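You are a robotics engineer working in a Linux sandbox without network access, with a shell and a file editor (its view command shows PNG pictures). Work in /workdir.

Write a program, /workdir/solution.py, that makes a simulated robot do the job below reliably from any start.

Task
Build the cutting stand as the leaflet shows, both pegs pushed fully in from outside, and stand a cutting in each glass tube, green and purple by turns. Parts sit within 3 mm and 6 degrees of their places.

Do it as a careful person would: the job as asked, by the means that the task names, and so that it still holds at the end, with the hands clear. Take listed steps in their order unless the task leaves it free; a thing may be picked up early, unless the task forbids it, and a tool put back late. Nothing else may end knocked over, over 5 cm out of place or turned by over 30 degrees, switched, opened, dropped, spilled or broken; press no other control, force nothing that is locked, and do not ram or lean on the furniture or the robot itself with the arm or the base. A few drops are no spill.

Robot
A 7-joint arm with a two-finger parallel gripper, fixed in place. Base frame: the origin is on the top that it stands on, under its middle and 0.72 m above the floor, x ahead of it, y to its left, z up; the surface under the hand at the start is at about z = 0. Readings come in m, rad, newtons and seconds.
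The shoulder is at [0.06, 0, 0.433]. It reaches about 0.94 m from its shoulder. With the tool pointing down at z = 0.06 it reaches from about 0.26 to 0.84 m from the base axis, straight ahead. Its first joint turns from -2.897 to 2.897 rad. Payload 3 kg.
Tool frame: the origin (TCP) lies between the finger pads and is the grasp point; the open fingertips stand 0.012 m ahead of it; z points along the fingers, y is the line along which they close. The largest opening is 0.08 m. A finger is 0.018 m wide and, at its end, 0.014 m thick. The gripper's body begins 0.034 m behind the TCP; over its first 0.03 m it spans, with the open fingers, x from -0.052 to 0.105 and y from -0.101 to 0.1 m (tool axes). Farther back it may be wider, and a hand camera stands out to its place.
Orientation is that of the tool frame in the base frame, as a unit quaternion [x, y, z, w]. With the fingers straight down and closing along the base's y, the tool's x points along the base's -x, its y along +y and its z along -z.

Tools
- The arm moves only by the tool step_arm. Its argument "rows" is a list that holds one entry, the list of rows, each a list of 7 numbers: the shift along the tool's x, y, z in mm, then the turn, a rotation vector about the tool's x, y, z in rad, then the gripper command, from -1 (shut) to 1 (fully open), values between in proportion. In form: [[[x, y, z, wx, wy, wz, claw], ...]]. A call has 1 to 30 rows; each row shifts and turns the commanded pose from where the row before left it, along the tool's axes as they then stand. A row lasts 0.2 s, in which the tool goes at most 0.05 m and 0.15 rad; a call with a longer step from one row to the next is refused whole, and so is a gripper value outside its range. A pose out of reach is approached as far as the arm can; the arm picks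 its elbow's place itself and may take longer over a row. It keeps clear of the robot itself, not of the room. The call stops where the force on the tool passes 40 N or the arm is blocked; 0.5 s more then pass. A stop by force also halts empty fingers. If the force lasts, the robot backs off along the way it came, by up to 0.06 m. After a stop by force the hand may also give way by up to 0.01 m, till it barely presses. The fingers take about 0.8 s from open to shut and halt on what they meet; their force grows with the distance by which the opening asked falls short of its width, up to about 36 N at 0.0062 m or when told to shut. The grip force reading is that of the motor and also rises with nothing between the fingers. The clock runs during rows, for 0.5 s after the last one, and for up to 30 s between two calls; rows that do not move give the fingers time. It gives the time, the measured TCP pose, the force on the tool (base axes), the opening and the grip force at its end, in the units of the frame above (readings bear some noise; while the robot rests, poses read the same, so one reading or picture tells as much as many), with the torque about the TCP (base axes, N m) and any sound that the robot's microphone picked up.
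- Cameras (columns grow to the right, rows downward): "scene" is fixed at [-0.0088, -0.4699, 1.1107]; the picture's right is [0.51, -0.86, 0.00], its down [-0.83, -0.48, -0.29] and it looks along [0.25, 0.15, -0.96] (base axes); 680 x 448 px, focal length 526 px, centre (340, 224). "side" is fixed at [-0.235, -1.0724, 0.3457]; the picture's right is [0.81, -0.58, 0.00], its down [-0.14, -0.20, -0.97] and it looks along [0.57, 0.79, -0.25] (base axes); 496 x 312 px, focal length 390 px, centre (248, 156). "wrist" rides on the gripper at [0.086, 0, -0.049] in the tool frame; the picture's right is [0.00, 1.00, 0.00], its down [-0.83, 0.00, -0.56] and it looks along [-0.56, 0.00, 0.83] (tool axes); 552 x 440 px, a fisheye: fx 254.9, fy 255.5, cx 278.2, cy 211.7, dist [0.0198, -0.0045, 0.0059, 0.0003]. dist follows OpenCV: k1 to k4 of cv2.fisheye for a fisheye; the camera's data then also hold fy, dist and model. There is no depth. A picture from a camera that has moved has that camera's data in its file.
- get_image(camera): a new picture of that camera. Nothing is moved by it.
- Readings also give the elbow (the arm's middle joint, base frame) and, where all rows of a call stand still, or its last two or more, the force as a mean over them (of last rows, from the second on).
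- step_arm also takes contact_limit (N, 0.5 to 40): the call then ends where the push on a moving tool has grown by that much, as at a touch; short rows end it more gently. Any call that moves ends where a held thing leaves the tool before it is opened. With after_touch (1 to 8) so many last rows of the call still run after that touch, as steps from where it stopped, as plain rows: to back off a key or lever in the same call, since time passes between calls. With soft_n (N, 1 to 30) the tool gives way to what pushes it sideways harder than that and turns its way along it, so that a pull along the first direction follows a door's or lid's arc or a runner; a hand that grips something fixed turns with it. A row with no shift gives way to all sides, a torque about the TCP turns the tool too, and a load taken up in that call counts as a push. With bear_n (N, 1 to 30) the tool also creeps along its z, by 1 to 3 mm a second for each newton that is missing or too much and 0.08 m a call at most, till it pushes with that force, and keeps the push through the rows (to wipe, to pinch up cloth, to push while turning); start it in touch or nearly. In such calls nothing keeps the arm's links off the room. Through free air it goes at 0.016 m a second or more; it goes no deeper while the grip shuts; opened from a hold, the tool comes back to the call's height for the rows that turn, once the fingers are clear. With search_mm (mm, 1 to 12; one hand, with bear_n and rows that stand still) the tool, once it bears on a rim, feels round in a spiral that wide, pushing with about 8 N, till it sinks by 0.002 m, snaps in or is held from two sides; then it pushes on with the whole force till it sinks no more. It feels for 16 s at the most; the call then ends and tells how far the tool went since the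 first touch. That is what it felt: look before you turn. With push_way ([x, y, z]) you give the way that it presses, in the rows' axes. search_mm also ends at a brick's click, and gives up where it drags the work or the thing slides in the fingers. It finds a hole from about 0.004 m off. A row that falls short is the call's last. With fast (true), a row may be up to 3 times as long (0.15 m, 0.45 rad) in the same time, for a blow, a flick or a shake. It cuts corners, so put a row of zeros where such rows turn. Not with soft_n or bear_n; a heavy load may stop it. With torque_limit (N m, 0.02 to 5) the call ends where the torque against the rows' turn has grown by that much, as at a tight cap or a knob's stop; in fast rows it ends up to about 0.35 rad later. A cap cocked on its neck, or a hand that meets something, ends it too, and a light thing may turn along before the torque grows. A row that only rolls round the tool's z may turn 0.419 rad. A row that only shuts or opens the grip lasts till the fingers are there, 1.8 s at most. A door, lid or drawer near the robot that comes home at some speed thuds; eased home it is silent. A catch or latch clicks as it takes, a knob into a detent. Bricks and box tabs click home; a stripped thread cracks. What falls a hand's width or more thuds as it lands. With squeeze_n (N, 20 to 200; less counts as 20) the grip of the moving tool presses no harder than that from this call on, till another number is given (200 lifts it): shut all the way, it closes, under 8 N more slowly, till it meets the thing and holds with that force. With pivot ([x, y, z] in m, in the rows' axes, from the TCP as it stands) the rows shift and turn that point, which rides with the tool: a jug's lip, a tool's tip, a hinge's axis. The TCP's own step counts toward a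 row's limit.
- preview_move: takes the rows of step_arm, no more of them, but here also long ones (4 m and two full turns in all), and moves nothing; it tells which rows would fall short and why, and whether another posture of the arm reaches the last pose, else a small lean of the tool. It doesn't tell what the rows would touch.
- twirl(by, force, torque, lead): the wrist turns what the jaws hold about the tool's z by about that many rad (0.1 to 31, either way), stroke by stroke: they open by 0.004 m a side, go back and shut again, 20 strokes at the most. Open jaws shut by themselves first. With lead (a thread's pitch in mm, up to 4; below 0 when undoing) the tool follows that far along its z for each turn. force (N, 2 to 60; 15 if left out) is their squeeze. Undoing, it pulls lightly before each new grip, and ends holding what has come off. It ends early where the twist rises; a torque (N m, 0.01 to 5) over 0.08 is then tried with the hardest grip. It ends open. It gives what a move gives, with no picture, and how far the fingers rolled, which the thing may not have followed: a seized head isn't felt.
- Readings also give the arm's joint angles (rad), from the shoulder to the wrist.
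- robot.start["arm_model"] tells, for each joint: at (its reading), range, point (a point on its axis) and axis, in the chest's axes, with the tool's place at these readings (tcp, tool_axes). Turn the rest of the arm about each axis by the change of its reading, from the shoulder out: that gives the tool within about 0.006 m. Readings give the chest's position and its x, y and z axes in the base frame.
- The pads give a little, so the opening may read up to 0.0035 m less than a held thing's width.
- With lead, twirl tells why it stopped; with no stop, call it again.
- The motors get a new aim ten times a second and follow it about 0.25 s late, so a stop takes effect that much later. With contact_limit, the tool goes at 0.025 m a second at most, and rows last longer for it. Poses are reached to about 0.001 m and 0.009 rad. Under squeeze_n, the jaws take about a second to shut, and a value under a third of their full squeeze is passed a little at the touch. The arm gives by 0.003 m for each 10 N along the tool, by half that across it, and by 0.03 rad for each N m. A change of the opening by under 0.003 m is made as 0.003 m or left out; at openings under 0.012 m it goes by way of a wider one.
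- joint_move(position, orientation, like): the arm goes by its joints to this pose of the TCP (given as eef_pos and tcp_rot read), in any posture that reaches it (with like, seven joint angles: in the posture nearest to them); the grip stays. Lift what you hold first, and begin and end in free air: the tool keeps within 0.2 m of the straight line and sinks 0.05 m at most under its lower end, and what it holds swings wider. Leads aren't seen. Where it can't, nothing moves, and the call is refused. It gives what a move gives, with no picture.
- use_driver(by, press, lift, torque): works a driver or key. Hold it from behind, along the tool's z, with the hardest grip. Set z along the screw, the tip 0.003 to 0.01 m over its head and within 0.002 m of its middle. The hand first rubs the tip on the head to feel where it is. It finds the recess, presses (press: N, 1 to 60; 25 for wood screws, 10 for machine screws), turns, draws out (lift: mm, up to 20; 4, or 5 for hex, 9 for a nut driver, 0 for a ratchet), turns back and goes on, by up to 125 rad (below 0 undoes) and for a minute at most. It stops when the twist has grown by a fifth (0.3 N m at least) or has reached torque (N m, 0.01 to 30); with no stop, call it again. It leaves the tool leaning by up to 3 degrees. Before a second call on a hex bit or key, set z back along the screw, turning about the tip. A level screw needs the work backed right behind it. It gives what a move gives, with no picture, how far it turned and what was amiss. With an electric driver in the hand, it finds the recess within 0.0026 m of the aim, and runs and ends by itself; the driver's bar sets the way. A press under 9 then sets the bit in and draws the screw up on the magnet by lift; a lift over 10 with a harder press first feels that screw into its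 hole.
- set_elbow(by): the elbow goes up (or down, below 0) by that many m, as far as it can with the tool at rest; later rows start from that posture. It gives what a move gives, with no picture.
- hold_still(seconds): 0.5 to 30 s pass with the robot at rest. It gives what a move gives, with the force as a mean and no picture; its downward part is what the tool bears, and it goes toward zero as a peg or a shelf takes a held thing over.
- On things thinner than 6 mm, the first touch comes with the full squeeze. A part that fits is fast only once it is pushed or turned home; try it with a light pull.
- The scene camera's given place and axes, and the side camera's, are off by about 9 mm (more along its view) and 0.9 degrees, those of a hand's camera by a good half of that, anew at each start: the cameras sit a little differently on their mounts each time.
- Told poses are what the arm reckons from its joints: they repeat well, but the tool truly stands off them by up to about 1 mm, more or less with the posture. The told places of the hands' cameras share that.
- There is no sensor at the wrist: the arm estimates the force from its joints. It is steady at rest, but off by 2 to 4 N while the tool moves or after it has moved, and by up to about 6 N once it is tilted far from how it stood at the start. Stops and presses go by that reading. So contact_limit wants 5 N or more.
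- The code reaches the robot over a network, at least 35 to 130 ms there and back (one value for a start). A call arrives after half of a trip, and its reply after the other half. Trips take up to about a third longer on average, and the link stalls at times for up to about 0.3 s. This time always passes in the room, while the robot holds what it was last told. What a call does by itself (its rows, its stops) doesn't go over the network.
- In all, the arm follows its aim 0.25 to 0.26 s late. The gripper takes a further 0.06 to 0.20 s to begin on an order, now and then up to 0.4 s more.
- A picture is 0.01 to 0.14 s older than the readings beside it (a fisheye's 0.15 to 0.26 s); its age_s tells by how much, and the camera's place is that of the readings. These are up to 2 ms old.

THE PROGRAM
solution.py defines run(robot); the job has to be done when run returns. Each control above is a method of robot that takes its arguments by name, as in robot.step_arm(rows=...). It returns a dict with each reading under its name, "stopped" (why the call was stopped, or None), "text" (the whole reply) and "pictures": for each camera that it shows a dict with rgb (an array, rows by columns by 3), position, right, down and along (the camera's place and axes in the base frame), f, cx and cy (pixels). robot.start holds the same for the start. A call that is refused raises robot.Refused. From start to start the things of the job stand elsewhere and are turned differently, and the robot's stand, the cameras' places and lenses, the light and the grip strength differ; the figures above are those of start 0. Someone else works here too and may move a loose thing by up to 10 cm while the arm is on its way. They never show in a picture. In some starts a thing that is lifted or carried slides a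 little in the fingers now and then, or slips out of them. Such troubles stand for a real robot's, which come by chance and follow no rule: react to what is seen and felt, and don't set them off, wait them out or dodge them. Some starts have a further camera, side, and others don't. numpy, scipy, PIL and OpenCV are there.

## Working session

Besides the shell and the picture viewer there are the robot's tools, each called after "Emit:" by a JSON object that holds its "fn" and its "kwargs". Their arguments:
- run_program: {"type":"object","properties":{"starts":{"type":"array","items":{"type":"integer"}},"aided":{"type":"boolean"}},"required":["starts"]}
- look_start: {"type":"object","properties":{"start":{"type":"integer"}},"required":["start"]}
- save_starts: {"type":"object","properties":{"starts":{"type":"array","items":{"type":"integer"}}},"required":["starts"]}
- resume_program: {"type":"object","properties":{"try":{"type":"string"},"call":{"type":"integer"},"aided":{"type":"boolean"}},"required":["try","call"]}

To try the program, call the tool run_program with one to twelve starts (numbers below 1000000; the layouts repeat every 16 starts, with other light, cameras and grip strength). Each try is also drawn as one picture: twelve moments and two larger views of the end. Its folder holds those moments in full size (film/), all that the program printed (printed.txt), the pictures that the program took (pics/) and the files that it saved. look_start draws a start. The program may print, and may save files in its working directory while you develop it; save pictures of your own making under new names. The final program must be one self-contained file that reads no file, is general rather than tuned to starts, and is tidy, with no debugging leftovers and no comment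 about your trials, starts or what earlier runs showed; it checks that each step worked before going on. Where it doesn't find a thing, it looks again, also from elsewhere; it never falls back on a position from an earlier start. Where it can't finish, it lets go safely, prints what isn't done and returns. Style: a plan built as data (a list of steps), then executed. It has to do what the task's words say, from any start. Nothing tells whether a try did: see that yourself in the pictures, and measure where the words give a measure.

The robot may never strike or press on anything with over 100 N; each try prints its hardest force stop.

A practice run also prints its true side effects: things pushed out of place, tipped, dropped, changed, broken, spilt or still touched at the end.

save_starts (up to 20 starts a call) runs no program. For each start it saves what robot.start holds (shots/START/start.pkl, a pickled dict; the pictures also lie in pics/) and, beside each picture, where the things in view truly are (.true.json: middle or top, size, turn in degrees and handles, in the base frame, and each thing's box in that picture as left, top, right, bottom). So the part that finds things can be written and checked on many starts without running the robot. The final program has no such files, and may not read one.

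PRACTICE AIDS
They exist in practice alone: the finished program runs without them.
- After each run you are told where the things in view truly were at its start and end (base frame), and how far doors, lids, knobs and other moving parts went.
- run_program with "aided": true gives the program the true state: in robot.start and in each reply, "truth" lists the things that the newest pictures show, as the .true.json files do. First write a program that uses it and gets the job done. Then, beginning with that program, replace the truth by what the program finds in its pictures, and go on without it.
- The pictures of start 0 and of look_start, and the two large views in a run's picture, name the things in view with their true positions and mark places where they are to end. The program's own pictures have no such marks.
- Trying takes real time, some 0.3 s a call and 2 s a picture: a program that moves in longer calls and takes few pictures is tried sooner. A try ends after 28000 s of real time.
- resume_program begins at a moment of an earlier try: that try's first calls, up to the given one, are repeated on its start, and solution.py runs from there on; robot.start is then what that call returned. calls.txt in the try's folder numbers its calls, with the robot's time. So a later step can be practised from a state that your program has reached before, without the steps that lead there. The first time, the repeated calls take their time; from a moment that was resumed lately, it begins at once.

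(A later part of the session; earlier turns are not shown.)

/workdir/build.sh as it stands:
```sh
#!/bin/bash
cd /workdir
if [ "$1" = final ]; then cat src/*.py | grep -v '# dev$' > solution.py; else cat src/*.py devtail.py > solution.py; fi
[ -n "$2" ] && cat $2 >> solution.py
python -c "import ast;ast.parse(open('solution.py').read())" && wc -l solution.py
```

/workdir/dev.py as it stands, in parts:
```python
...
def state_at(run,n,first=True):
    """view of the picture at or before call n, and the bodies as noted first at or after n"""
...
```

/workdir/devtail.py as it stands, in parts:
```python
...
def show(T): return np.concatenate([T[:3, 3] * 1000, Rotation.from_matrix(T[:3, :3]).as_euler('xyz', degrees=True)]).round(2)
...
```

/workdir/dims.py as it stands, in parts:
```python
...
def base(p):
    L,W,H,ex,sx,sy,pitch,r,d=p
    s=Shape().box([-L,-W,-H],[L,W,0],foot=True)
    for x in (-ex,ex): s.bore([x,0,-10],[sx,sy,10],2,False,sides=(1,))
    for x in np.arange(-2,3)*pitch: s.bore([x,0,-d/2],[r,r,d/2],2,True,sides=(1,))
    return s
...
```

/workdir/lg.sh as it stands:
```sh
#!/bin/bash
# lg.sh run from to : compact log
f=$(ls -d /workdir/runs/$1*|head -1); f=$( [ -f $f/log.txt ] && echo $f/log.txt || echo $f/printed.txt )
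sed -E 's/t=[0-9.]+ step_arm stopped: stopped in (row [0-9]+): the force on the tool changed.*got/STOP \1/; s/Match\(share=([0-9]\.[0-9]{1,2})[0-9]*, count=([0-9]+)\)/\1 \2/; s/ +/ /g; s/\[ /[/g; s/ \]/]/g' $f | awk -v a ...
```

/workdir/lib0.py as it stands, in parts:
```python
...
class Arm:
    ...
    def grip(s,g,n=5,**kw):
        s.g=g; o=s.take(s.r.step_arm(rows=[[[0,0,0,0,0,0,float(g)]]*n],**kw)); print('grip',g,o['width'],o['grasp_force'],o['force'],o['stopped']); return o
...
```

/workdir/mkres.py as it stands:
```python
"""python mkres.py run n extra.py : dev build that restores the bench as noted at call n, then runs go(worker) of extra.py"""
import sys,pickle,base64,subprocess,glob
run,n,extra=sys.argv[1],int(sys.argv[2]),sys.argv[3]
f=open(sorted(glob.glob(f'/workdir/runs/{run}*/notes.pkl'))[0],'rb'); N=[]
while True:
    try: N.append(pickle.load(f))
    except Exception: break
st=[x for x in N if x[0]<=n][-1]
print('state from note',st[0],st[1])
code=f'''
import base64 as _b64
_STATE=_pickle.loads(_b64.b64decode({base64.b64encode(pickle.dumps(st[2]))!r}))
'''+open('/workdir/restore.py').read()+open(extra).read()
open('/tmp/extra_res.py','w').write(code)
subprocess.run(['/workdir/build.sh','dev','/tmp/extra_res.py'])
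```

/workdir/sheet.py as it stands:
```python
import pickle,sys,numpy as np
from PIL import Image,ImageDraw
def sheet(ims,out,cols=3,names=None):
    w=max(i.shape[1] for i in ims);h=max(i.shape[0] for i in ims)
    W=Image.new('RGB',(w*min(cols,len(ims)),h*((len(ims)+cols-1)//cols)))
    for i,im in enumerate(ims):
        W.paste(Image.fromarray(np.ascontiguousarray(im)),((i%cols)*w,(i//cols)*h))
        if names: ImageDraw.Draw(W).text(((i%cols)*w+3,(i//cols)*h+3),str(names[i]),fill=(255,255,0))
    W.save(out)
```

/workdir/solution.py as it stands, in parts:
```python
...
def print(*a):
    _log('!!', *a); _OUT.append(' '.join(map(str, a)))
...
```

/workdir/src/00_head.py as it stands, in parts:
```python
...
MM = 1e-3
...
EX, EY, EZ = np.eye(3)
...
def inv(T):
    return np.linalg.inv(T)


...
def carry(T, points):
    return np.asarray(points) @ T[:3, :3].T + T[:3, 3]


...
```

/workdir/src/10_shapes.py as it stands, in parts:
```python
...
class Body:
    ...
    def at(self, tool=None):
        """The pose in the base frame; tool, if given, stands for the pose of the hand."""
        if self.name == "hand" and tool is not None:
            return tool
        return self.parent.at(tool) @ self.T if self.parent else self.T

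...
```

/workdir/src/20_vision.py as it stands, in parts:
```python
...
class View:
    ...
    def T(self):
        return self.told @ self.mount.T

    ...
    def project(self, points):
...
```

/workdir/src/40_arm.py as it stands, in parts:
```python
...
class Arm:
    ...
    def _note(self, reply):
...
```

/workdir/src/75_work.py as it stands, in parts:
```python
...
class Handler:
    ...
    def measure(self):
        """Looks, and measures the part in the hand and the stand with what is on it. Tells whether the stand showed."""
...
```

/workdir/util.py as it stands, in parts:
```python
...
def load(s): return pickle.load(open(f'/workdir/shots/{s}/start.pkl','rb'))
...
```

Emit:
{"fn": "run_program", "kwargs": {"starts": [0,4,8,9,12]}}

```text
start 0: the program ran to its end; ended at 1361 s after 640 calls; force stops 0; side effects: none; picture: runs/018_start0/film.png
truly, at the start (base frame, m): cutting stand base middle [0.212, -0.216, 0.011], turned -61.0 degrees; stand end middle [0.382, 0.046, 0.067], turned -90.0 degrees; cross peg middle [0.185, 0.048, 0.015], turned 119.0 degrees; stand end middle [0.302, 0.046, 0.067], turned -90.0 degrees; cross peg middle [0.23, 0.048, 0.015], turned 119.0 degrees; lower rail middle [0.298, 0.136, 0.02], turned 0.0 degrees; top rail middle [0.298, 0.223, 0.02], turned 0.0 degrees; glass tube middle [0.215, -0.44, 0.066], turned -90.0 degrees; mint cutting middle [0.332, -0.44, 0.086], turned -90.0 degrees; glass tube middle [0.215, -0.49, 0.066], turned -90.0 degrees; inch plant cutting middle [0.436, -0.568, 0.013], turned -71.0 degrees; glass tube middle [0.215, -0.54, 0.066], turned -90.0 degrees; mint cutting middle [0.332, -0.49, 0.086], turned -90.0 degrees; glass tube middle [0.215, -0.59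, 0.066], turned -90.0 degrees; inch plant cutting middle [0.24, -0.696, 0.008], turned 79.0 degrees; glass tube middle [0.215, -0.64, 0.066], turned -90.0 degrees
truly, at the end (base frame, m): cutting stand base middle [0.212, -0.215, 0.011], turned -61.0 degrees; stand end middle [0.27, -0.318, 0.063], turned 119.0 degrees; stand end middle [-0.025, -0.538, 0.059], turned -180.0 degrees; cross peg middle [0.23, 0.048, 0.015], turned 91.0 degrees; lower rail middle [0.298, 0.136, 0.02], turned 0.0 degrees; top rail middle [0.298, 0.223, 0.02], turned 0.0 degrees; glass tube middle [0.215, -0.44, 0.066], turned -90.0 degrees; mint cutting middle [0.332, -0.44, 0.086], turned -90.0 degrees; glass tube middle [0.215, -0.49, 0.066], turned -90.0 degrees; inch plant cutting middle [0.436, -0.568, 0.013], turned -71.0 degrees; glass tube middle [0.215, -0.54, 0.066], turned -90.0 degrees; mint cutting middle [0.332, -0.49, 0.086], turned -90.0 degrees; glass tube middle [0.215, -0.59, 0.066], turned -90.0 degrees; inch plant cutting middle [0.24, -0.696, 0.008], turned 79.0 degrees; glass tube middle [0.215, -0.64, 0.066], turned -90.0 degrees; mint cutting middle [0.332, -0.54, 0.086], turned -90.0 degrees
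6 messages; last: end in the base: the end can't be brought to its place | Not done: end in the base; room round the tray; lower rail on the ends; top rail on the en real 1676

start 4: the program ran to its end; ended at 1002 s after 711 calls; force stops 0; side effects: cs tube1 is still touched; picture: runs/018_start4/film.png
truly, at the start (base frame, m): cutting stand base middle [0.334, 0.34, 0.011], turned 100.0 degrees; stand end middle [0.185, 0.098, 0.067], turned 92.0 degrees; cross peg middle [0.382, 0.103, 0.015], turned -59.0 degrees; stand end middle [0.265, 0.101, 0.067], turned 92.0 degrees; cross peg middle [0.337, 0.102, 0.015], turned -59.0 degrees; lower rail middle [0.272, 0.011, 0.02], turned -178.0 degrees; top rail middle [0.275, -0.076, 0.02], turned -178.0 degrees; glass tube middle [0.335, 0.59, 0.066], turned 90.0 degrees; mint cutting middle [0.226, 0.624, 0.071], turned -142.0 degrees; glass tube middle [0.335, 0.64, 0.066], turned 90.0 degrees; inch plant cutting middle [0.136, 0.747, 0.012], turned -63.0 degrees; glass tube middle [0.335, 0.69, 0.066], turned 90.0 degrees; mint cutting middle [0.221, 0.642, 0.086], turned 93.0 degrees; glass tube middle [0.335, 0.74, 0.066], turned 90.0 degrees; inch plant cutting middle [0.218, 0.789, 0.086], turned 90.0 degrees; glass tube middle [0.335, 0.79, 0.066], turned 90.0 degrees
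truly, at the end (base frame, m): cutting stand base middle [0.339, 0.311, 0.011], turned 100.0 degrees; stand end middle [0.36, 0.194, 0.063], turned 100.0 degrees; cross peg middle [0.318, 0.428, 0.106], turned 77.0 degrees; stand end middle [0.318, 0.426, 0.063], turned 100.0 degrees; cross peg middle [0.361, 0.189, 0.106], turned -89.0 degrees; lower rail middle [0.339, 0.31, 0.051], turned -80.0 degrees; top rail middle [0.339, 0.31, 0.093], turned -80.0 degrees; glass tube middle [0.332, 0.35, 0.075], turned 68.0 degrees; mint cutting middle [0.226, 0.624, 0.071], turned -142.0 degrees; glass tube middle [0.334, 0.589, 0.099], turned 121.0 degrees; inch plant cutting middle [0.136, 0.747, 0.012], turned -63.0 degrees; glass tube middle [0.325, 0.389, 0.075], turned -24.0 degrees; mint cutting middle [0.221, 0.642, 0.086], turned 93.0 degrees; glass tube middle [0.335, 0.74, 0.066], turned 90.0 degrees; inch plant cutting middle [0.218, 0.789, 0.086], turned 90.0 degrees; glass tube middle [0.335, 0.79, 0.066], turned 90.0 degrees
11 messages; last: tube 3 in the stand: the tube doesn't go back into its rack | _Rec(robot))
    ~~~~^^^^^^^^^^^^^
  File "solution.py", line 2469, in run
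    failed = work_through(stage, builder)
  File "solution.py", line 2453, in work_through
    checkpoint(builder, step)  # dev
    ~~~~~~~~~~^^^^^^^^^^^^^^^
  File "solution.py", line 2502, in checkpoint
    if len(_OUT) > _CAP: raise RuntimeError('cap')
                         ^^^^^^^^^^^^^^^^^^^^^^^^^
RuntimeError: cap
 real 1829

start 8: the program ran to its end; ended at 1482 s after 1059 calls; force stops 5, the hardest at 42 N; side effects: cs tube3 is still touched; picture: runs/018_start8/film.png
truly, at the start (base frame, m): cutting stand base middle [0.22, -0.108, 0.011], turned -103.0 degrees; stand end middle [0.352, 0.122, 0.067], turned -86.0 degrees; cross peg middle [0.156, 0.11, 0.015], turned 123.0 degrees; stand end middle [0.272, 0.117, 0.067], turned -86.0 degrees; cross peg middle [0.201, 0.113, 0.015], turned 123.0 degrees; lower rail middle [0.262, 0.206, 0.02], turned 4.0 degrees; top rail middle [0.256, 0.293, 0.02], turned 4.0 degrees; glass tube middle [0.215, -0.34, 0.066], turned -90.0 degrees; mint cutting middle [0.315, -0.283, 0.01], turned -68.0 degrees; glass tube middle [0.215, -0.39, 0.066], turned -90.0 degrees; inch plant cutting middle [0.332, -0.49, 0.086], turned -90.0 degrees; glass tube middle [0.215, -0.44, 0.066], turned -90.0 degrees; mint cutting middle [0.448, -0.414, 0.014], turned 142.0 degrees; glass tube middle [0.215, -0.49, 0.066], turned -90.0 degrees; inch plant cutting middle [0.363, -0.581, 0.013], turned 107.0 degrees; glass tube middle [0.215, -0.54, 0.066], turned -90.0 degrees
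truly, at the end (base frame, m): cutting stand base middle [0.221, -0.135, 0.011], turned -101.0 degrees; stand end middle [0.244, -0.02, 0.063], turned -101.0 degrees; cross peg middle [0.245, -0.014, 0.106], turned -100.0 degrees; stand end middle [0.199, -0.251, 0.063], turned -101.0 degrees; cross peg middle [0.198, -0.254, 0.106], turned -102.0 degrees; lower rail middle [0.222, -0.136, 0.051], turned -101.0 degrees; top rail middle [0.221, -0.136, 0.093], turned 79.0 degrees; glass tube middle [0.215, -0.34, 0.066], turned -90.0 degrees; mint cutting middle [0.315, -0.283, 0.01], turned -68.0 degrees; glass tube middle [0.206, -0.215, 0.075], turned -120.0 degrees; inch plant cutting middle [0.332, -0.489, 0.086], turned -90.0 degrees; glass tube middle [0.221, -0.136, 0.075], turned -86.0 degrees; mint cutting middle [0.448, -0.414, 0.014], turned 142.0 degrees; glass tube middle [0.216, -0.539, 0.098], turned 90.0 degrees; inch plant cutting middle [0.363, -0.581, 0.013], turned 107.0 degrees; glass tube middle [0.214, -0.174, 0.075], turned -11.0 degrees
11 messages; last: tube 4 in the stand: the tube doesn't go back into its rack | _Rec(robot))
    ~~~~^^^^^^^^^^^^^
  File "solution.py", line 2469, in run
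    failed = work_through(stage, builder)
  File "solution.py", line 2453, in work_through
    checkpoint(builder, step)  # dev
    ~~~~~~~~~~^^^^^^^^^^^^^^^
  File "solution.py", line 2502, in checkpoint
    if len(_OUT) > _CAP: raise RuntimeError('cap')
                         ^^^^^^^^^^^^^^^^^^^^^^^^^
RuntimeError: cap
 real 2085

start 9: the program ran to its end; ended at 1150 s after 715 calls; force stops 0; side effects: cs cutting0 broken; cs cutting4 broken; picture: runs/018_start9/film.png
truly, at the start (base frame, m): cutting stand base middle [0.339, 0.368, 0.011], turned 106.0 degrees; stand end middle [0.2, 0.138, 0.067], turned 94.0 degrees; cross peg middle [0.396, 0.149, 0.015], turned -57.0 degrees; stand end middle [0.279, 0.143, 0.067], turned 94.0 degrees; cross peg middle [0.351, 0.147, 0.015], turned -57.0 degrees; lower rail middle [0.29, 0.054, 0.02], turned -176.0 degrees; top rail middle [0.296, -0.033, 0.02], turned -176.0 degrees; glass tube middle [0.335, 0.59, 0.066], turned 90.0 degrees; mint cutting middle [0.22, 0.553, 0.011], turned 76.0 degrees; glass tube middle [0.335, 0.64, 0.066], turned 90.0 degrees; inch plant cutting middle [0.221, 0.738, 0.086], turned 91.0 degrees; glass tube middle [0.335, 0.69, 0.066], turned 90.0 degrees; mint cutting middle [0.132, 0.661, 0.013], turned 131.0 degrees; glass tube middle [0.335, 0.74, 0.066], turned 90.0 degrees; inch plant cutting middle [0.267, 0.789, 0.039], turned -163.0 degrees; glass tube middle [0.335, 0.79, 0.066], turned 90.0 degrees
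truly, at the end (base frame, m): cutting stand base middle [0.338, 0.371, 0.011], turned 106.0 degrees; stand end middle [0.37, 0.258, 0.063], turned 106.0 degrees; cross peg middle [0.305, 0.487, 0.106], turned 105.0 degrees; stand end middle [0.305, 0.485, 0.063], turned 106.0 degrees; cross peg middle [0.371, 0.256, 0.106], turned 126.0 degrees; lower rail middle [0.338, 0.371, 0.051], turned -74.0 degrees; top rail middle [0.338, 0.371, 0.093], turned -74.0 degrees; glass tube middle [0.349, 0.333, 0.075], turned 166.0 degrees; mint cutting middle [0.318, 0.445, 0.102], turned -86.0 degrees; glass tube middle [0.327, 0.409, 0.075], turned 136.0 degrees; inch plant cutting middle [0.353, 0.335, 0.115], turned 76.0 degrees; glass tube middle [0.316, 0.449, 0.075], turned 32.0 degrees; mint cutting middle [0.362, 0.29, 0.102], turned 121.0 degrees; glass tube middle [0.339, 0.371, 0.075], turned 166.0 degrees; inch plant cutting middle [0.331, 0.408, 0.102], turned -81.0 degrees; glass tube middle [0.36, 0.294, 0.075], turned 136.0 degrees
3 messages; last: purple cutting in tube 2: the purple cutting has moved | The stand is built, with a cutting in each tube. real 1436

start 12: the program ran to its end; ended at 1367 s after 857 calls; force stops 0; side effects: cs cutting0 broken; picture: runs/018_start12/film.png
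truly, at the start (base frame, m): cutting stand base middle [0.328, 0.378, 0.011], turned 76.0 degrees; stand end middle [0.218, 0.131, 0.067], turned 85.0 degrees; cross peg middle [0.414, 0.115, 0.015], turned -65.0 degrees; stand end middle [0.297, 0.125, 0.067], turned 85.0 degrees; cross peg middle [0.369, 0.118, 0.015], turned -65.0 degrees; lower rail middle [0.295, 0.035, 0.02], turned 175.0 degrees; top rail middle [0.288, -0.052, 0.02], turned 175.0 degrees; glass tube middle [0.335, 0.59, 0.066], turned 90.0 degrees; mint cutting middle [0.129, 0.463, 0.009], turned 138.0 degrees; glass tube middle [0.335, 0.64, 0.066], turned 90.0 degrees; inch plant cutting middle [0.143, 0.684, 0.027], turned 169.0 degrees; glass tube middle [0.335, 0.69, 0.066], turned 90.0 degrees; mint cutting middle [0.132, 0.669, 0.013], turned 129.0 degrees; glass tube middle [0.335, 0.74, 0.066], turned 90.0 degrees; inch plant cutting middle [0.178, 0.84, 0.013], turned -50.0 degrees; glass tube middle [0.335, 0.79, 0.066], turned 90.0 degrees
truly, at the end (base frame, m): cutting stand base middle [0.328, 0.376, 0.011], turned 76.0 degrees; stand end middle [0.299, 0.262, 0.063], turned 76.0 degrees; cross peg middle [0.357, 0.493, 0.106], turned 77.0 degrees; stand end middle [0.356, 0.491, 0.063], turned 76.0 degrees; cross peg middle [0.298, 0.257, 0.106], turned -105.0 degrees; lower rail middle [0.327, 0.376, 0.051], turned -104.0 degrees; top rail middle [0.328, 0.376, 0.093], turned -104.0 degrees; glass tube middle [0.318, 0.337, 0.075], turned 15.0 degrees; mint cutting middle [0.349, 0.45, 0.102], turned -81.0 degrees; glass tube middle [0.327, 0.376, 0.075], turned -75.0 degrees; inch plant cutting middle [0.321, 0.34, 0.102], turned 79.0 degrees; glass tube middle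 [0.346, 0.453, 0.075], turned 9.0 degrees; mint cutting middle [0.324, 0.372, 0.102], turned -157.0 degrees; glass tube middle [0.338, 0.415, 0.075], turned -88.0 degrees; inch plant cutting middle [0.337, 0.418, 0.102], turned -151.0 degrees; glass tube middle [0.309, 0.298, 0.075], turned -105.0 degrees
6 messages; last: green cutting in tube 3: the green cutting slipped out of the fingers | The stand is built, with a cutting in each tube. real 1830
```

```bash
cd /workdir; for s in 0 4 8 9 12; do echo "--- $s"; ./lg.sh 018_start$s | grep -E '^!!|=== step|drag' | cut -c1-130 | grep -v '^!! Trace' | head -60; done
```

```text
--- 0
[0] === step survey of the table t 0 cpu 0
[27] === step room round the base t 56.3 cpu 31
[31] drag base 0.90 190 [211.59 -215.37 22.77 -0.31 0.01 -61.09] [254.42 -215.15 22. 0. 0. -85.]
[44] drag base 0.84 192 [211.21 -215.54 22.79 0.08 0.07 -61.05] [254.42 -215.15 22. 0. 0. -85.]
[55] === step end in the base t 111.1 cpu 33
[75] === step end in the base t 141.6 cpu 36
!! end in the base: the end can't be brought to its place
[184] === step end in the base t 390.6 cpu 77
!! end in the base: the end can't be brought to its place
[298] === step end in the base t 633.3 cpu 117
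!! end in the base: the end can't be brought to its place
[412] === step end in the base t 876.9 cpu 159
!! end in the base: the end can't be brought to its place
[526] === step end in the base t 1117.3 cpu 196
!! end in the base: the end can't be brought to its place
!! Not done: end in the base; room round the tray; lower rail on the ends; top rail on the ends; peg fully in its end; peg fully i
--- 4
[0] === step survey of the table t 0 cpu 0
[26] === step room round the base t 53.0 cpu 29
[26] === step end in the base t 53.0 cpu 29
[53] === step end in the base t 102.0 cpu 31
[83] === step room round the tray t 147.0 cpu 34
[83] === step lower rail on the ends t 147.0 cpu 34
[127] === step top rail on the ends t 209.8 cpu 41
[182] === step peg fully in its end t 286.6 cpu 49
[241] === step peg fully in its end t 372.6 cpu 59
[270] === step tube 1 in the stand t 423.5 cpu 63
[294] === step tube 2 in the stand t 469.5 cpu 67
[320] === step tube 3 in the stand t 510.1 cpu 71
!! tube 3 in the stand: the tube doesn't go in
[463] === step tube 4 in the stand t 673.5 cpu 105
!! tube 4 in the stand: the tube doesn't go in
[671] === step tube 5 in the stand t 906.0 cpu 156
!! tube 5 in the stand: the tube doesn't go back into its rack
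[676] === step tube 3 in the stand t 921.0 cpu 156
!! tube 3 in the stand: the tube doesn't go back into its rack
[681] === step tube 4 in the stand t 933.1 cpu 157
!! tube 4 in the stand: the tube doesn't go back into its rack
[686] === step tube 5 in the stand t 944.7 cpu 157
!! tube 5 in the stand: the tube doesn't go back into its rack
[691] === step tube 3 in the stand t 956.2 cpu 157
!! tube 3 in the stand: the tube doesn't go back into its rack
[696] === step tube 4 in the stand t 967.8 cpu 157
!! tube 4 in the stand: the tube doesn't go back into its rack
[701] === step tube 5 in the stand t 979.3 cpu 157
!! tube 5 in the stand: the tube doesn't go back into its rack
[706] === step tube 3 in the stand t 990.9 cpu 158
!! tube 3 in the stand: the tube doesn't go back into its rack
--- 8
[0] === step survey of the table t 0 cpu 1
[27] === step room round the base t 51.3 cpu 31
[32] drag base 0.88 192 [220.27 -108.54 22.13 0.06 -0.01 -103.15] [263.08 -107.99 22. 0. 0. -115.11]
[46] drag base 0.88 192 [220.31 -108.32 22.16 0.12 0.03 -103.16] [263.08 -107.99 22. 0. 0. -115.11]
[56] === step end in the base t 113.9 cpu 34
!! end in the base: no free way for the arm
[63] === step end in the base t 132.6 cpu 35
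[88] === step end in the base t 160.7 cpu 37
!! end in the base: the end doesn't go in
[309] === step end in the base t 395.1 cpu 57
!! end in the base: the end doesn't go in
[545] === step end in the base t 635.3 cpu 76
[583] === step room round the tray t 702.9 cpu 84
[587] drag tray 0.91 429 [262.08 205.91 0.68 -0.01 -0.09 3.57] [298.53 227.33 0. 0. 0. 27.65]
[598] === step lower rail on the ends t 735.0 cpu 87
[640] === step top rail on the ends t 798.3 cpu 93
!! top rail on the ends: the arm met something on its way
[649] === step top rail on the ends t 821.5 cpu 94
!! top rail on the ends: the top rail slipped out of the fingers
[649] === step top rail on the ends t 821.5 cpu 94
[693] === step peg fully in its end t 890.7 cpu 104
[732] === step peg fully in its end t 955.3 cpu 109
[802] === step tube 1 in the stand t 1060.2 cpu 120
!! tube 1 in the stand: the tube doesn't go in
[896] === step tube 2 in the stand t 1173.5 cpu 145
[967] === step tube 3 in the stand t 1301.2 cpu 168
!! tube 3 in the stand: no free way for the arm
[975] === step tube 4 in the stand t 1324.2 cpu 170
!! tube 4 in the stand: the tube doesn't go back into its rack
[981] === step tube 5 in the stand t 1344.4 cpu 171
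!! tube 5 in the stand: the tube doesn't go back into its rack
[986] === step tube 1 in the stand t 1355.7 cpu 171
[1022] === step tube 3 in the stand t 1406.8 cpu 181
[1047] === step tube 4 in the stand t 1452.3 cpu 188
!! tube 4 in the stand: the tube doesn't go back into its rack
--- 9
[0] === step survey of the table t 0 cpu 0
[27] === step room round the base t 51.2 cpu 29
[27] === step end in the base t 51.2 cpu 29
[53] === step end in the base t 98.8 cpu 31
[90] === step room round the tray t 148.6 cpu 34
[90] === step lower rail on the ends t 148.6 cpu 34
[146] === step top rail on the ends t 221.1 cpu 42
[176] === step peg fully in its end t 264.1 cpu 46
[215] === step peg fully in its end t 321.3 cpu 52
[254] === step tube 1 in the stand t 387.4 cpu 58
[279] === step tube 2 in the stand t 426.9 cpu 62
[304] === step tube 3 in the stand t 465.5 cpu 66
[329] === step tube 4 in the stand t 509.7 cpu 71
[354] === step tube 5 in the stand t 548.5 cpu 76
[379] === step green cutting in tube 1 t 590.3 cpu 81
!! green cutting in tube 1: the green cutting doesn't show on the stand
[420] === step purple cutting in tube 2 t 663.3 cpu 88
!! purple cutting in tube 2: the purple cutting has moved
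[443] === step green cutting in tube 3 t 701.2 cpu 94
[478] === step purple cutting in tube 4 t 762.1 cpu 101
[523] === step green cutting in tube 5 t 838.6 cpu 110
[559] === step green cutting in tube 1 t 902.1 cpu 116
[633] === step purple cutting in tube 2 t 1034.5 cpu 131
[669] === step peg fully in its end t 1085.2 cpu 136
[672] === step peg fully in its end t 1090.4 cpu 137
[676] === step green cutting in tube 1 t 1095.0 cpu 138
[684] === step purple cutting in tube 2 t 1105.7 cpu 140
[692] === step green cutting in tube 3 t 1116.7 cpu 142
[700] === step purple cutting in tube 4 t 1127.0 cpu 144
[707] === step green cutting in tube 5 t 1137.7 cpu 146
!! The stand is built, with a cutting in each tube.
--- 12
[0] === step survey of the table t 0 cpu 0
[36] === step room round the base t 96.7 cpu 74
[36] === step end in the base t 96.7 cpu 74
[64] === step end in the base t 157.6 cpu 78
[90] === step room round the tray t 193.7 cpu 80
[90] === step lower rail on the ends t 193.7 cpu 80
[143] === step top rail on the ends t 259.5 cpu 89
[200] === step peg fully in its end t 330.2 cpu 100
[237] === step peg fully in its end t 394.2 cpu 105
[263] === step tube 1 in the stand t 435.2 cpu 109
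[300] === step tube 2 in the stand t 487.3 cpu 114
[325] === step tube 3 in the stand t 531.6 cpu 118
[350] === step tube 4 in the stand t 575.2 cpu 123
[376] === step tube 5 in the stand t 617.6 cpu 129
!! tube 5 in the stand: the tube doesn't go in
[489] === step tube 5 in the stand t 754.0 cpu 156
[516] === step green cutting in tube 1 t 790.1 cpu 163
!! green cutting in tube 1: the green cutting has moved
[541] === step purple cutting in tube 2 t 828.1 cpu 168
[582] === step green cutting in tube 3 t 888.7 cpu 173
!! green cutting in tube 3: the cutting doesn't go down its tube
[610] === step purple cutting in tube 4 t 932.4 cpu 177
[666] === step green cutting in tube 5 t 1023.3 cpu 184
[703] === step green cutting in tube 1 t 1087.9 cpu 192
[739] === step green cutting in tube 3 t 1149.1 cpu 199
!! green cutting in tube 3: the arm met something on its way
[767] === step green cutting in tube 3 t 1214.1 cpu 206
!! green cutting in tube 3: the green cutting slipped out of the fingers
[767] === step green cutting in tube 3 t 1214.1 cpu 206
[815] === step peg fully in its end t 1298.4 cpu 216
[819] === step peg fully in its end t 1304.5 cpu 217
[823] === step green cutting in tube 1 t 1309.7 cpu 218
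[830] === step purple cutting in tube 2 t 1323.0 cpu 221
[836] === step green cutting in tube 3 t 1333.3 cpu 224
[842] === step purple cutting in tube 4 t 1344.4 cpu 227
[849] === step green cutting in tube 5 t 1353.7 cpu 229
!! The stand is built, with a cutting in each tube.
```

```bash
cd /workdir && ./lg.sh 018_start0 27 56 | cut -c1-150; ./lg.sh 018_start0 75 125 | cut -c1-150; echo; ./lg.sh 018_start8 27 62 | cut -c1-150;  ./lg.sh 018_start8 583 598 | cut -c1-150
```

```text
[27] === step room round the base t 56.3 cpu 31
[31] drag base 0.90 190 [211.59 -215.37 22.77 -0.31 0.01 -61.09] [254.42 -215.15 22. 0. 0. -85.]
[33] width 0.0125 squeeze 36.2 off [0.1 0.37 0.3 0.11 0.03 -0.05]
[41] search base True [212.4 -214.46 22. 0. 0. -61.]
[44] drag base 0.84 192 [211.21 -215.54 22.79 0.08 0.07 -61.05] [254.42 -215.15 22. 0. 0. -85.]
[46] width 0.0125 squeeze 36.1 off [0.18 -0.29 -0.3 0. 0. -0.12]
[55] search base True [211.98 -214.36 22. 0. 0. -61.15]
[55] === step end in the base t 111.1 cpu 33
[55] take end True 0.2 [0. 0. 86. 180. 0. 90.]
[75] stand 0.81 238 False [211.55 -214.93 22.49 0.09 0.03 -60.93] lean -0.0
[75] sight end 0.70 66 [-0.13 -0.23 0.05 0.13 0.24 0.31]
[75] === step end in the base t 141.6 cpu 36
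[75] take end False 2.1 [0. 0. 86. 180. 15. -90.]
[78] recognise end 0.79 64 [-0.26 -0.3 0.1 0.04 -0.22 -0.43]
[80] width 0.0119 squeeze 35.8 off [-0.36 0.16 -0.17 -0.18 -0.1 0.25]
[86] held 0.88 64 [-0.84 0.58 0.31 0.2 0.31 0.12]
[95] candidate end 0.67 0.72 157 [-24.04 -538.99 18.59 -0.12 -0.1 -149.]
[95] candidate end 0.67 0.71 157 [-24.03 -539. 18.59 0.11 0.1 30.99]
[95] candidate end 0.67 0.71 157 [-24.03 -539. 18.59 -0.11 -0.1 -149.01]
[95] candidate end 0.2 0.23 86 [-171.75 -588.14 31.64 -0.72 0.76 -75.19]
[95] candidate end 0.2 0.23 86 [-171.75 -588.14 31.64 0.72 -0.76 104.81]
[95] candidate end 0.48 0.52 141 [-173.35 -542.5 41.08 0.39 -0.87 90.52]
[95] candidate end 0.48 0.52 141 [-173.35 -542.5 41.08 -0.38 0.87 -89.48]
[95] candidate end 0.4 0.43 143 [-134.29 -542.93 40.51 0.24 -0.35 89.7]
[95] candidate end 0.4 0.43 143 [-134.29 -542.93 40.51 -0.24 0.35 -90.3]
[95] candidate end 0.44 0.47 136 [-154.03 -530.84 40.22 -0.71 0.57 -89.79]
[95] candidate end 0.44 0.47 136 [-154.03 -530.84 40.22 0.71 -0.57 90.21]
[95] candidate end 0.28 0.31 94 [-152.14 -581.82 40.56 1.13 -0.59 104.21]
[95] candidate end 0.28 0.31 94 [-152.14 -581.81 40.56 -1.13 0.59 -75.79]
[95] search end True [-24.04 -538.99 18.59 -0.12 -0.1 -149.]
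[95] take end False 1.4 [0. 0. 86. 180. 0. 90.]
[98] recognise end 0.73 68 [0.93 -0.46 -0.04 -0.18 0.26 -0.58]
[100] width 0.0119 squeeze 36.5 off [-0.47 0.24 0.36 -0.17 0.04 0.17]
[105] held 0.75 66 [0.32 0.63 -0.17 0.26 -0.08 0.11]
[114] candidate end 0.7 0.78 108 [-23.3 -538.88 19.81 1.01 -0.31 -0.29]
[114] candidate end 0.7 0.78 108 [-23.29 -538.88 19.76 -1. 0.31 179.7]
[114] candidate end 0.7 0.78 108 [-23.29 -538.88 19.76 1. -0.31 -0.3]
[114] candidate end 0.51 0.57 97 [-24.59 -513.56 17.08 0.6 0.3 3.24]
[114] candidate end 0.51 0.57 97 [-24.59 -513.56 17.08 -0.6 -0.3 -176.76]
[114] candidate end 0.59 0.65 109 [-23.44 -535.86 34.92 0.22 -0.09 -0.44]
[114] candidate end 0.59 0.65 109 [-23.44 -535.86 34.92 -0.22 0.09 179.56]
[114] candidate end 0.52 0.56 132 [-23.71 -550.28 41.69 1.71 0.23 -1.47]
[114] candidate end 0.52 0.56 132 [-23.71 -550.28 41.69 -1.71 -0.23 178.53]
[114] candidate end 0.52 0.57 119 [-24.6 -516.47 31.34 -1.94 -0.34 -177.42]
[114] candidate end 0.52 0.57 119 [-24.6 -516.47 31.34 1.94 0.34 2.58]
[114] candidate end 0.47 0.50 141 [-10.51 -526.33 16.99 -0.21 -0.18 -2.18]
[114] candidate end 0.47 0.50 141 [-10.51 -526.32 16.99 0.21 0.18 177.82]
[114] search end True [-23.29 -538.88 19.76 -1. 0.31 179.7]
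[114] take end False 0.9 [0. 0. 86. 180. 0. 90.]
[117] recognise end 0.76 68 [1.45 -0.25 -0.15 0.6 -0.2 0.73]
[119] width 0.0119 squeeze 35.6 off [0.1 -0.43 0.2 0.04 0.07 0.27]
[124] held 0.75 66 [-0.53 0.68 -0.14 0.29 0.1 0.06]

[27] === step room round the base t 51.3 cpu 31
[32] drag base 0.88 192 [220.27 -108.54 22.13 0.06 -0.01 -103.15] [263.08 -107.99 22. 0. 0. -115.11]
[34] width 0.0126 squeeze 29.6 off [0.02 0.19 0. 0.21 -0.14 0.07]
[42] search base True [221.26 -107.98 22. 0. 0. -103.17]
[46] drag base 0.88 192 [220.31 -108.32 22.16 0.12 0.03 -103.16] [263.08 -107.99 22. 0. 0. -115.11]
[48] width 0.0126 squeeze 28.7 off [-0.22 -0.25 0. -0.11 0.01 -0.06]
[56] search base True [220.92 -108.32 22. 0. 0. -103.1]
[56] === step end in the base t 113.9 cpu 34
[56] take end True 1.0 [0. 0. 86. 180. 15. -90.]
[59] recognise end 0.79 69 [-0.38 0.28 0.28 -0.43 0.03 -0.93]
[61] width 0.012 squeeze 29.1 off [-0.25 -0.01 0.19 -0.05 0.2 -0.04]
!! end in the base: no free way for the arm
[583] stand 0.9 238 False [225.37 -109.26 22.14 -0.09 0.11 -100.81] lean -0.0
[583] sight end 0.86 48 [0.09 -0.04 -0.02 0.04 0.15 0.01]
[583] === step room round the tray t 702.9 cpu 84
[587] drag tray 0.91 429 [262.08 205.91 0.68 -0.01 -0.09 3.57] [298.53 227.33 0. 0. 0. 27.65]
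[589] width 0.0398 squeeze 28.7 off [-0.07 -0.29 0.69 0.12 -0.06 -0.03]
[598] search tray True [299.63 227.41 0. 0. 0. 27.47]
[598] === step lower rail on the ends t 735.0 cpu 87
[598] take lower rail True 5.9 [80. 0. 4.97 180. -10. 0.]
```

```bash
cd /workdir && ./lg.sh 018_start4 320 375 | cut -c1-150; ls runs/018_start4
```

```text
[320] stand 0.77 280 False [337.24 313.8 21.16 -0. -0.05 99.47] lean -0.0
[320] sight tube 0.57 18 [-0.01 0. 0.03 -0.09 -0.08 0.]
[320] === step tube 3 in the stand t 510.1 cpu 71
[320] take tube True 0.0 [0. 0. 102. 180. 0. -90.]
[323] recognise tube 0.88 27 [0.12 -0.31 0.19 -0.01 -0.13 0.]
[325] width 0.0253 squeeze 24.8 off [-0.02 -0.45 0.25 -0.17 -0.11 0.15]
[331] held 0.75 41 [0.39 0.29 -0.36 0.17 0.02 -0.15]
[331] stand 0.8 357 False [336.97 314.03 21.15 0.13 -0.08 99.55] lean 0.0
[332] gate 71.0 tip 0 [0. 0. 0.]
[333] land [-0.18 0.68]
[334] held 0.84 41 [0.55 0.29 -0.39 0.2 0.08 -0.15]
[334] stand 0.77 317 False [337.24 314.11 21.27 0.11 -0.07 99.6] lean -0.0
[334] before [-0.43 0.74 0.21]
 [335] STOP row 2 touch F=[0.8, 0.5, 1.8]
[337] held 0.7 40 [0.06 0.38 -0.4 0.04 0.09 -0.15]
[337] stand 0.76 300 False [337.23 313.83 21.48 0.05 -0.07 99.51] lean -0.0
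[337] inside [0.38 1.01 1.12]
[337] gate 71.0 tip 0 [0. 0. 0.]
[338] land [-0.25 0.05]
[339] held 0.79 40 [0.26 0.41 -0.37 -0.04 0.1 -0.15]
[339] stand 0.78 316 False [337.29 313.88 21.27 0.01 -0.06 99.57] lean 0.0
[339] before [-0.58 0.19 -0.5]
[341] held 0.71 30 [0.15 0.29 -0.41 0.05 0.06 -0.15]
[341] stand 0.77 278 False [337.39 313.78 21.23 0.02 -0.1 99.52] lean 0.0
[341] inside [-0.35 0.21 -8.42]
[341] gate 29.0 tip 0 [0. 0. 0.]
[342] land [-0.07 -0.31]
[343] held 0.58 21 [-0.17 0.19 -0.33 0.06 0.18 -0.15]
[343] stand 0.77 275 False [337.44 313.61 21.58 -0.13 -0.01 99.54] lean 0.0
[343] before [0.12 -0.22 -0.85]
 [344] STOP row 2 touch F=[0.5, 0.8, 1.3]
[346] held 0.71 19 [-0.31 0.17 -0.4 0.06 0.23 -0.15]
[346] stand 0.76 276 False [337.6 313.67 21.86 -0.12 -0.08 99.52] lean -0.0
[346] inside [0.49 -0.07 0.44]
[346] gate 29.0 tip 0 [0. 0. 0.]
[347] land [-0.14 0.8]
[348] held 0.64 22 [-0.27 0.18 -0.36 0.05 0.22 -0.15]
[348] stand 0.76 269 False [337.49 313.65 21.49 -0.05 -0.05 99.49] lean 0.0
[348] before [-0.23 0.63 0.18]
 [349] STOP row 2 touch F=[1.0, 0.4, 1.8]
[351] held 0.75 19 [-0.23 0.24 -0.48 0.09 0.19 -0.15]
[351] stand 0.75 274 False [337.7 313.35 21.65 -0.13 -0.05 99.48] lean -0.0
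[351] inside [0.63 0.32 0.43]
[351] gate 29.0 tip 0 [-0.88 0.81 0.]
[352] land [0.01 0.06]
[353] held 0.63 21 [-0.51 0.09 -0.44 0.04 0.3 -0.15]
[353] stand 0.7 269 False [337.5 312.79 21.7 -0.09 -0.17 99.46] lean 0.0
[353] before [0.69 -0.17 -0.15]
 [354] STOP row 2 touch F=[0.2, 0.3, 2.1]
[356] held 0.7 18 [-0.56 0.07 -0.44 0.03 0.32 -0.15]
[356] stand 0.75 277 False [337.6 312.93 21.68 -0.17 -0.09 99.5] lean -0.0
[356] inside [0.54 0.54 0.36]
[356] gate 29.0 tip 0 [0.15 -1.69 0.]
[357] land [-1.48 -0.01]
[358] land [0.46 -0.34]
[359] held 0.65 22 [-0.52 0.06 -0.47 0.02 0.31 -0.15]
[359] stand 0.78 283 False [337.8 312.96 21.69 0.02 -0.11 99.43] lean -0.0
[359] before [0.21 0.31 0.29]
 [360] STOP row 2 touch F=[0.9, 1.2, 1.0]
[362] held 0.69 18 [-0.42 0.14 -0.46 0.05 0.28 -0.15]
[362] stand 0.75 272 False [337.75 312.63 21.73 0.04 -0.07 99.46] lean 0.0
[362] inside [0.39 -1.04 0.44]
[362] gate 29.0 tip 0 [1.26 1.65 0.]
[363] land [-0.8 -1.18]
[364] land [0.37 -0.6]
[365] held 0.62 21 [-0.56 0.05 -0.53 0.03 0.32 -0.15]
[365] stand 0.78 268 False [337.58 313.09 21.7 -0.25 -0.1 99.45] lean -0.0
[365] before [-0.16 -0.63 0.23]
 [366] STOP row 2 touch F=[0.2, 0.6, 1.5]
[368] held 0.64 18 [-0.28 0.17 -0.43 0.08 0.22 -0.15]
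[368] stand 0.73 276 False [337.71 312.81 21.77 -0.24 -0.09 99.48] lean 0.0
[368] inside [1.19 0.51 0.37]
[368] gate 29.0 tip 0 [-2.36 -0.42 0.]
[369] land [0.51 0.39]
[370] held 0.51 22 [-0.32 0.14 -0.43 0.06 0.24 -0.15]
[370] stand 0.64 275 False [337.82 311.41 21.77 -0.09 -0.11 99.54] lean 0.0
[370] before [1.71 0.41 -0.03]
[371] land [1.23 0.6]
[372] land [0.93 -0.4]
[373] land [0.81 -0.1]
[374] held 0.56 22 [-0.36 0.14 -0.42 0.08 0.25 -0.15]
[374] stand 0.65 276 False [337.55 310.55 21.64 -0.02 -0.09 99.56] lean -0.0
[374] before [1.38 -0.33 0.59]
[375] land [0.64 0.17]
calls.txt
film
film.png
log.txt
notes.pkl
pics
printed.txt
rec.pkl
solution.py
```

```bash
cd /workdir && grep -n "Gate(" runs/015_start9/solution.py | cut -c1-200; cat > t35.py <<'E'
import re,glob,sys
import numpy as np
for f in sorted(glob.glob('runs/01[0-9]*/log.txt')):
    step='';gate=None;out=[]
    for l in open(f):
        if '=== step' in l:
            step=l.split('step ')[1].split(' t ')[0]
            if step.startswith('tube'): out.append('|')
        if not step.startswith('tube'): continue
        v=lambda: np.array(l[l.rindex('[')+1:l.rindex(']')].split(),float)
        if ' gate ' in l: gate=float(l.split('gate')[1].split()[0])
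        if ' before ' in l: b=v()
        if ' inside ' in l:
            i=v(); out.append(('U' if gate>50 else 'L')+('' if i[2]<-4 else f'{i[2]:.1f}'))
    if out: print(f[5:17],' '.join(out)[:330])
E
python t35.py
```

```text
2200:                  [(side * 34, 0, 35), (side * 34, 0, 0)], [Gate(24, 4, 12, 3.5, (0.9, 0.9)), Gate(14, 3, 16, 4, (0.9, 0.9))])
2203:                       spot(-HOLES[tube], 0, 4 - CUP_DEPTH), [(0, 0, 135)], [Gate(TUBE_LENGTH - 4, 12, 20, 10, (4, 4))])
2209:    [Step("end in the base", Builder.install, "end", spot(x, 0, 0), [(0, 0, 50)], [Gate(TENON, *SNUG, (0.6, 0.6))])
2212:          [Gate(END_TOP - LOW_SEAT, *SNUG, (0.55, 3)), Gate(TOP_SEAT - LOW_SEAT, *SNUG, (2, 0.45))])],
2214:          [Gate(END_TOP - TOP_SEAT, *SNUG, (0.55, 1.5))])],
2217:          [Gate(seat + 5, 11, 8, 4, (1.2, 1.2)) for seat in (TOP_SEAT, LOW_SEAT)]) for tube, x in enumerate(HOLES)],
015_start12/ | | U L1.7 L1.7 L1.9 L1.9 L1.7 L1.7 L2.0 L1.8 L1.8 L1.6 L1.7 L1.3 L0.7 L0.6 L5.2 L0.3 L4.1 L4.5 L4.1 L0.9 L5.0 L0.9 L4.8 L0.9 L1.0 | U1.3 U L1.2 L1.1 L1.2 L0.9 L1.2 L1.2 L1.0 L1.1 L1.1 L1.0 L1.4 L0.8 L0.9 L0.9 L0.5 L0.6 L0.1 L0.5 L4.9 L0.4 L4.9 L1.4 L1.3 L1.6 L0.8 | | | | U L1.3 L1.2 L1.2 L1.2 L | U0.5 U0.4 U0.4 U0.7 U0.4 U L-0.
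015_start14/ | U L | U L1.2 L | U L1.1 L | U0.8 U1.1 U1.3 U1.1 U0.3 U0.2 U6.7 U-0.2 U1.1 U1.8 U1.2 U1.5 U1.1 U1.2 U1.4 U1.2 U1.7 U1.6 U1.0 U1.4 U0.6 U4.7 U0.8 U L2.2 L1.9 L2.3 L2.6 L2.3 L0.9 L0.6 L0.2 L0.1 L0.3 L5.5 L0.3 L0.7 L3.9 L4.6 L-0.3 L-0.5 L-0.5 L3.6 L4.5 L3.5 L3.7 L4.0 L0.3 L1.3 | U L1.8 L1.8 L1.9 L1.4 L1.6 L1.8 L | U L
015_start9/l | U L0.7 L | U L | U L | U L | U L
018_start12/ | U L | U L | U L | U L | U0.7 U0.5 U0.5 U0.5 U0.5 U0.5 U1.0 U0.9 U1.2 U1.1 U1.1 U0.7 U0.7 U1.4 | U0.8 U L
018_start4/l | U L | U L | U1.1 U L0.4 L0.4 L0.4 L0.4 L0.4 L0.8 L4.7 L4.4 L-0.3 L-0.3 L4.1 L-0.8 L3.5 L-0.5 | U-0.6 U-0.5 U-0.6 U-0.5 U-1.2 U-1.1 U-0.4 U6.2 U-1.1 U3.3 U4.8 U L-1.4 L-1.5 L-1.6 L-1.8 L1.0 L2.1 L2.0 L1.3 L1.4 L1.8 L5.9 L0.9 L5.5 L6.3 | | | | | | | |
018_start8/l | U0.9 U0.5 U0.6 U0.5 U0.8 U-0.1 U0.8 U0.2 U-0.2 U0.7 U0.2 U0.9 U0.7 U0.0 | U1.2 U1.0 U L1.4 L | | | | U0.4 U L-0.6 L-0.9 L | U L |
018_start9/l | U L | U L | U L | U L | U L
```

```bash
cd /workdir && cat ov.py | head -50; ./lg.sh 018_start8 802 840 | cut -c1-120; python -c "
import json,glob
f=sorted(glob.glob('shots/0/pics/*scene*.true.json'))[0]; d=json.load(open(f)); print(str(d)[:700])"
```

```text
from dev import *
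run=sys.argv[1]; ims=[]; zoom=2; crop=None; cols=2; raw=False
for a in sys.argv[2:]:
    if a[0]=='z': zoom=int(a[1:]); continue
    if a[0]=='c': crop=list(map(int,a[1:].split(','))); continue
    if a[0]=='k': cols=int(a[1:]); continue
    if a=='raw': raw=not raw; continue
    if a[0]=='@': run=a[1:]; continue
    v,B=state_at(run,int(a))
    sh=[b for b in B if b.kind in('base','end','rail','peg','tube','cutting','board','tray')]
    im=np.ascontiguousarray(draw(v,[] if raw else sh,[b for b in B if b not in sh],zoom,gain=min(2.5,110/np.median(v.rgb)),crop=crop))
    cv2.putText(im,a,(8,25),0,.8,(255,255,0),2); ims.append(im)
save(tile(ims,cols),'ov')
[802] stand 0.89 336 True [221.47 -134.72 22.23 -0.18 0.13 -101.12] lean 0.0
[802] sight peg 0.74 22 [-0.69 0.13 -0.02 0.13 -0.07 -0.23]
[802] peg out 0.6867301631462847
[802] === step tube 1 in the stand t 1060.2 cpu 120
[802] take tube True 2.0 [0. 0. 102. 180. 0. 180.]
[805] recognise tube 0.82 28 [0.07 -0.55 0.45 -0.19 0.14 -0.]
[807] width 0.0239 squeeze 23.1 off [0.34 -0.16 0.03 -0.15 -0.04 0.14]
[813] held 0.79 38 [-0.4 0.07 -0.12 0.1 0.24 -0.14]
[813] stand 0.79 364 False [220.99 -135.2 22.07 -0.16 0.03 -101.2] lean -0.0
[814] gate 71.0 tip 0 [0. 0. 0.]
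[815] land [-0.29 0.17]
[816] held 0.9 38 [-0.4 0.12 -0.39 0.11 0.19 -0.14]
[816] stand 0.83 394 False [221.53 -135.31 22.28 0.13 0.14 -101.17] lean -0.0
[816] before [-0.73 0.03 0.82]
 [817] STOP row 2 touch F=[0.3, -0.5, 1.7]
[819] held 0.86 38 [-0.53 0.17 -0.46 0.06 0.17 -0.14]
[819] stand 0.83 303 False [221.38 -135.14 22.35 0.05 0.1 -101.22] lean 0.0
[819] inside [-0.53 -0.19 0.95]
[819] gate 71.0 tip 0 [0. 0. 0.]
[820] land [-0.6 -0.12]
[821] held 0.93 38 [-0.61 0.25 -0.55 0.14 0.2 -0.14]
[821] stand 0.83 394 False [221.77 -135.24 22.12 0.16 0.13 -101.21] lean -0.0
[821] before [-0.5 -0.16 -0.18]
 [822] STOP row 2 touch F=[2.3, 0.7, -1.2]
[824] held 0.7 38 [-0.56 0.2 -0.39 0.02 0.3 -0.14]
[824] stand 0.85 337 False [220.94 -135.32 22.27 -0.14 0.06 -101.21] lean -0.0
[824] inside [-0.04 -0.15 0.5]
[824] gate 71.0 tip 0 [-0.88 0.81 0.]
[825] land [-0.49 0.09]
[826] held 0.74 38 [-0.53 0.2 -0.27 0.03 0.23 -0.14]
[826] stand 0.84 388 False [221.27 -135.17 22.06 0.03 0.09 -101.19] lean -0.0
[826] before [-0.53 0.1 0.24]
 [827] STOP row 2 touch F=[0.9, -2.0, 0.8]
[829] held 0.68 38 [-0.64 0.25 -0.32 0.06 0.32 -0.14]
[829] stand 0.82 306 False [221.36 -135.32 22.37 0.04 0.01 -101.2] lean -0.0
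[829] inside [-0.27 0.56 0.57]
[829] gate 71.0 tip 0 [0.15 -1.69 0.]
[830] land [-1.08 0.16]
[831] land [-0.19 1.11]
[832] land [-0.67 -0.92]
[833] land [0.05 -0.63]
[834] held 0.71 38 [-0.57 0.23 -0.32 0.05 0.26 -0.14]
[834] stand 0.84 398 False [222.71 -135.16 22.17 0.56 0.09 -101.21] lean 0.0
[834] before [0.04 -0.82 0.49]
 [835] STOP row 2 touch F=[3.1, 0.4, -0.4]
[837] held 0.79 34 [-0.64 0.24 -0.48 0.02 0.29 -0.14]
[837] stand 0.84 342 False [221.33 -135.14 22.53 0.02 0.05 -101.28] lean 0.0
[837] inside [-0.06 -1.3 0.53]
[837] gate 71.0 tip 0 [1.26 1.65 0.]
[838] land [-0.28 -0.34]
[839] held 0.74 38 [-0.55 0.25 -0.25 0.02 0.24 -0.14]
[839] stand 0.85 381 False [221.08 -134.86 22.35 -0.21 0.09 -101.29] lean 0.0
[839] before [-0.24 -0.13 0.23]
 [840] STOP row 2 touch F=[1.7, 0.4, 2.3]
{'time_s': 0.0, 'things': [{'name': 'cutting stand base', 'centre': [0.212, -0.216, 0.011], 'size': [0.276, 0.084, 0.022], 'yaw': -61.0, 'tilt': 0, 'foot_top_z': [0.0, 0.022], 'box': [226, 212, 355, 255]}, {'name': 'stand end', 'centre': [0.382, 0.046, 0.067], 'size': [0.012, 0.052, 0.119], 'yaw': -90.0, 'tilt': 0, 'foot_top_z': [0.008, 0.127], 'box': [220, 87, 242, 125]}, {'name': 'cross peg', 'centre': [0.185, 0.048, 0.015], 'size': [0.014, 0.014, 0.04], 'yaw': 119.0, 'tilt': 90, 'foot_top_z': [0.008, 0.022], 'box': [177, 180, 194, 192]}, {'name': 'stand end', 'centre': [0.302, 0.046, 0.067], 'size': [0.012, 0.052, 0.119], 'yaw': -90.0, 'tilt': 0, 'foot_top_z': [0.008, 0.127], 'box': [198,
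```

```bash
cd /workdir && python - <<'E'
from dev import *
v,B=state_at('018_start8',819)
t=[b for b in B if b.kind=='tube' and b.parent and b.parent.name=='hand']
print([ (b.name,b.parent and b.parent.name) for b in B][:30])
for b in B:
    if b.kind=='tube': print(v.project(b.at(v.tool)[:3,3]))
E
python ov.py 018_start8 c215,85,345,195 z4 k2 819 raw 819
```

```text
[('table', None), ('mounting', None), ('counter', None), ('board', None), ('tube', 'board'), ('tube', 'board'), ('tube', 'hand'), ('tube', 'board'), ('tube', 'board'), ('end', 'base'), ('leaflet', None), ('green cutting', None), ('green cutting', None), ('green cutting', None), ('purple cutting', 'board'), ('purple cutting', 'board'), ('base', None), ('end', 'base'), ('tray', None), ('lower rail', 'base'), ('peg', 'base'), ('top rail', 'base'), ('peg', 'base')]
[237.759  20.243]
[225.514 -31.035]
[278.401 193.432]
[ 204.22  -119.042]
[ 196.373 -150.774]
```

View /workdir/v/ov.png

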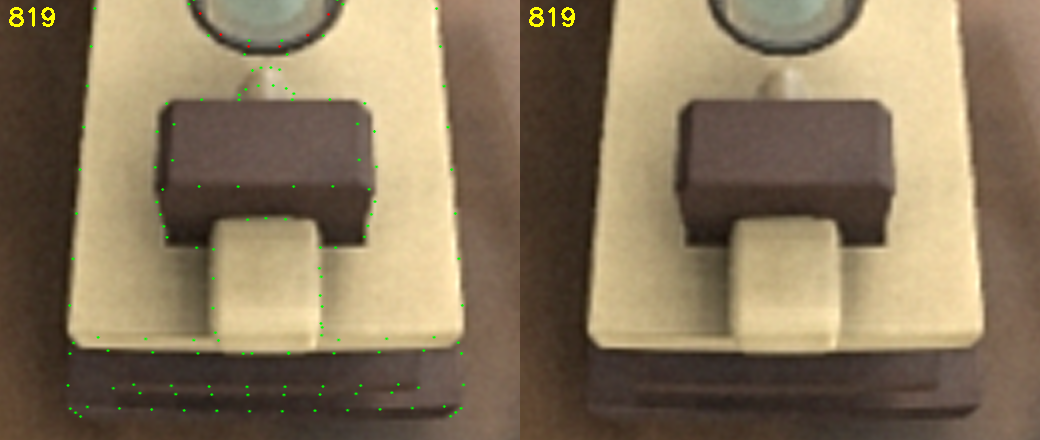

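```bash
cd /workdir && cat > x3.py <<'E'
def go(w):
    arm=w.arm; r=arm.robot
    def state(tag):
        w.measure()
        _bi.print(tag,'tip in base',carry(inv(w.base.T)@w.part.at(),np.zeros(3))/MM,'stand',show(w.base.T),'held',show(w.part.T@w.grip.T))
    state('start')
    for k in range(3):
        way=(arm.T[:3,:3].T@-EZ).tolist()
        out=r.step_arm(rows=[[[0,0,0,0,0,0,-1]]*3],bear_n=8,search_mm=4,push_way=way)
        arm._note(out); arm.aim=arm.T
        _bi.print(out['time_s'],out['stopped'],'|',out['text'][:330].replace('\n',' / '))
        state(k)
E
python mkres.py 018_start8 819 x3.py
```

```text
2577 solution.py
state from note 819   gate
```

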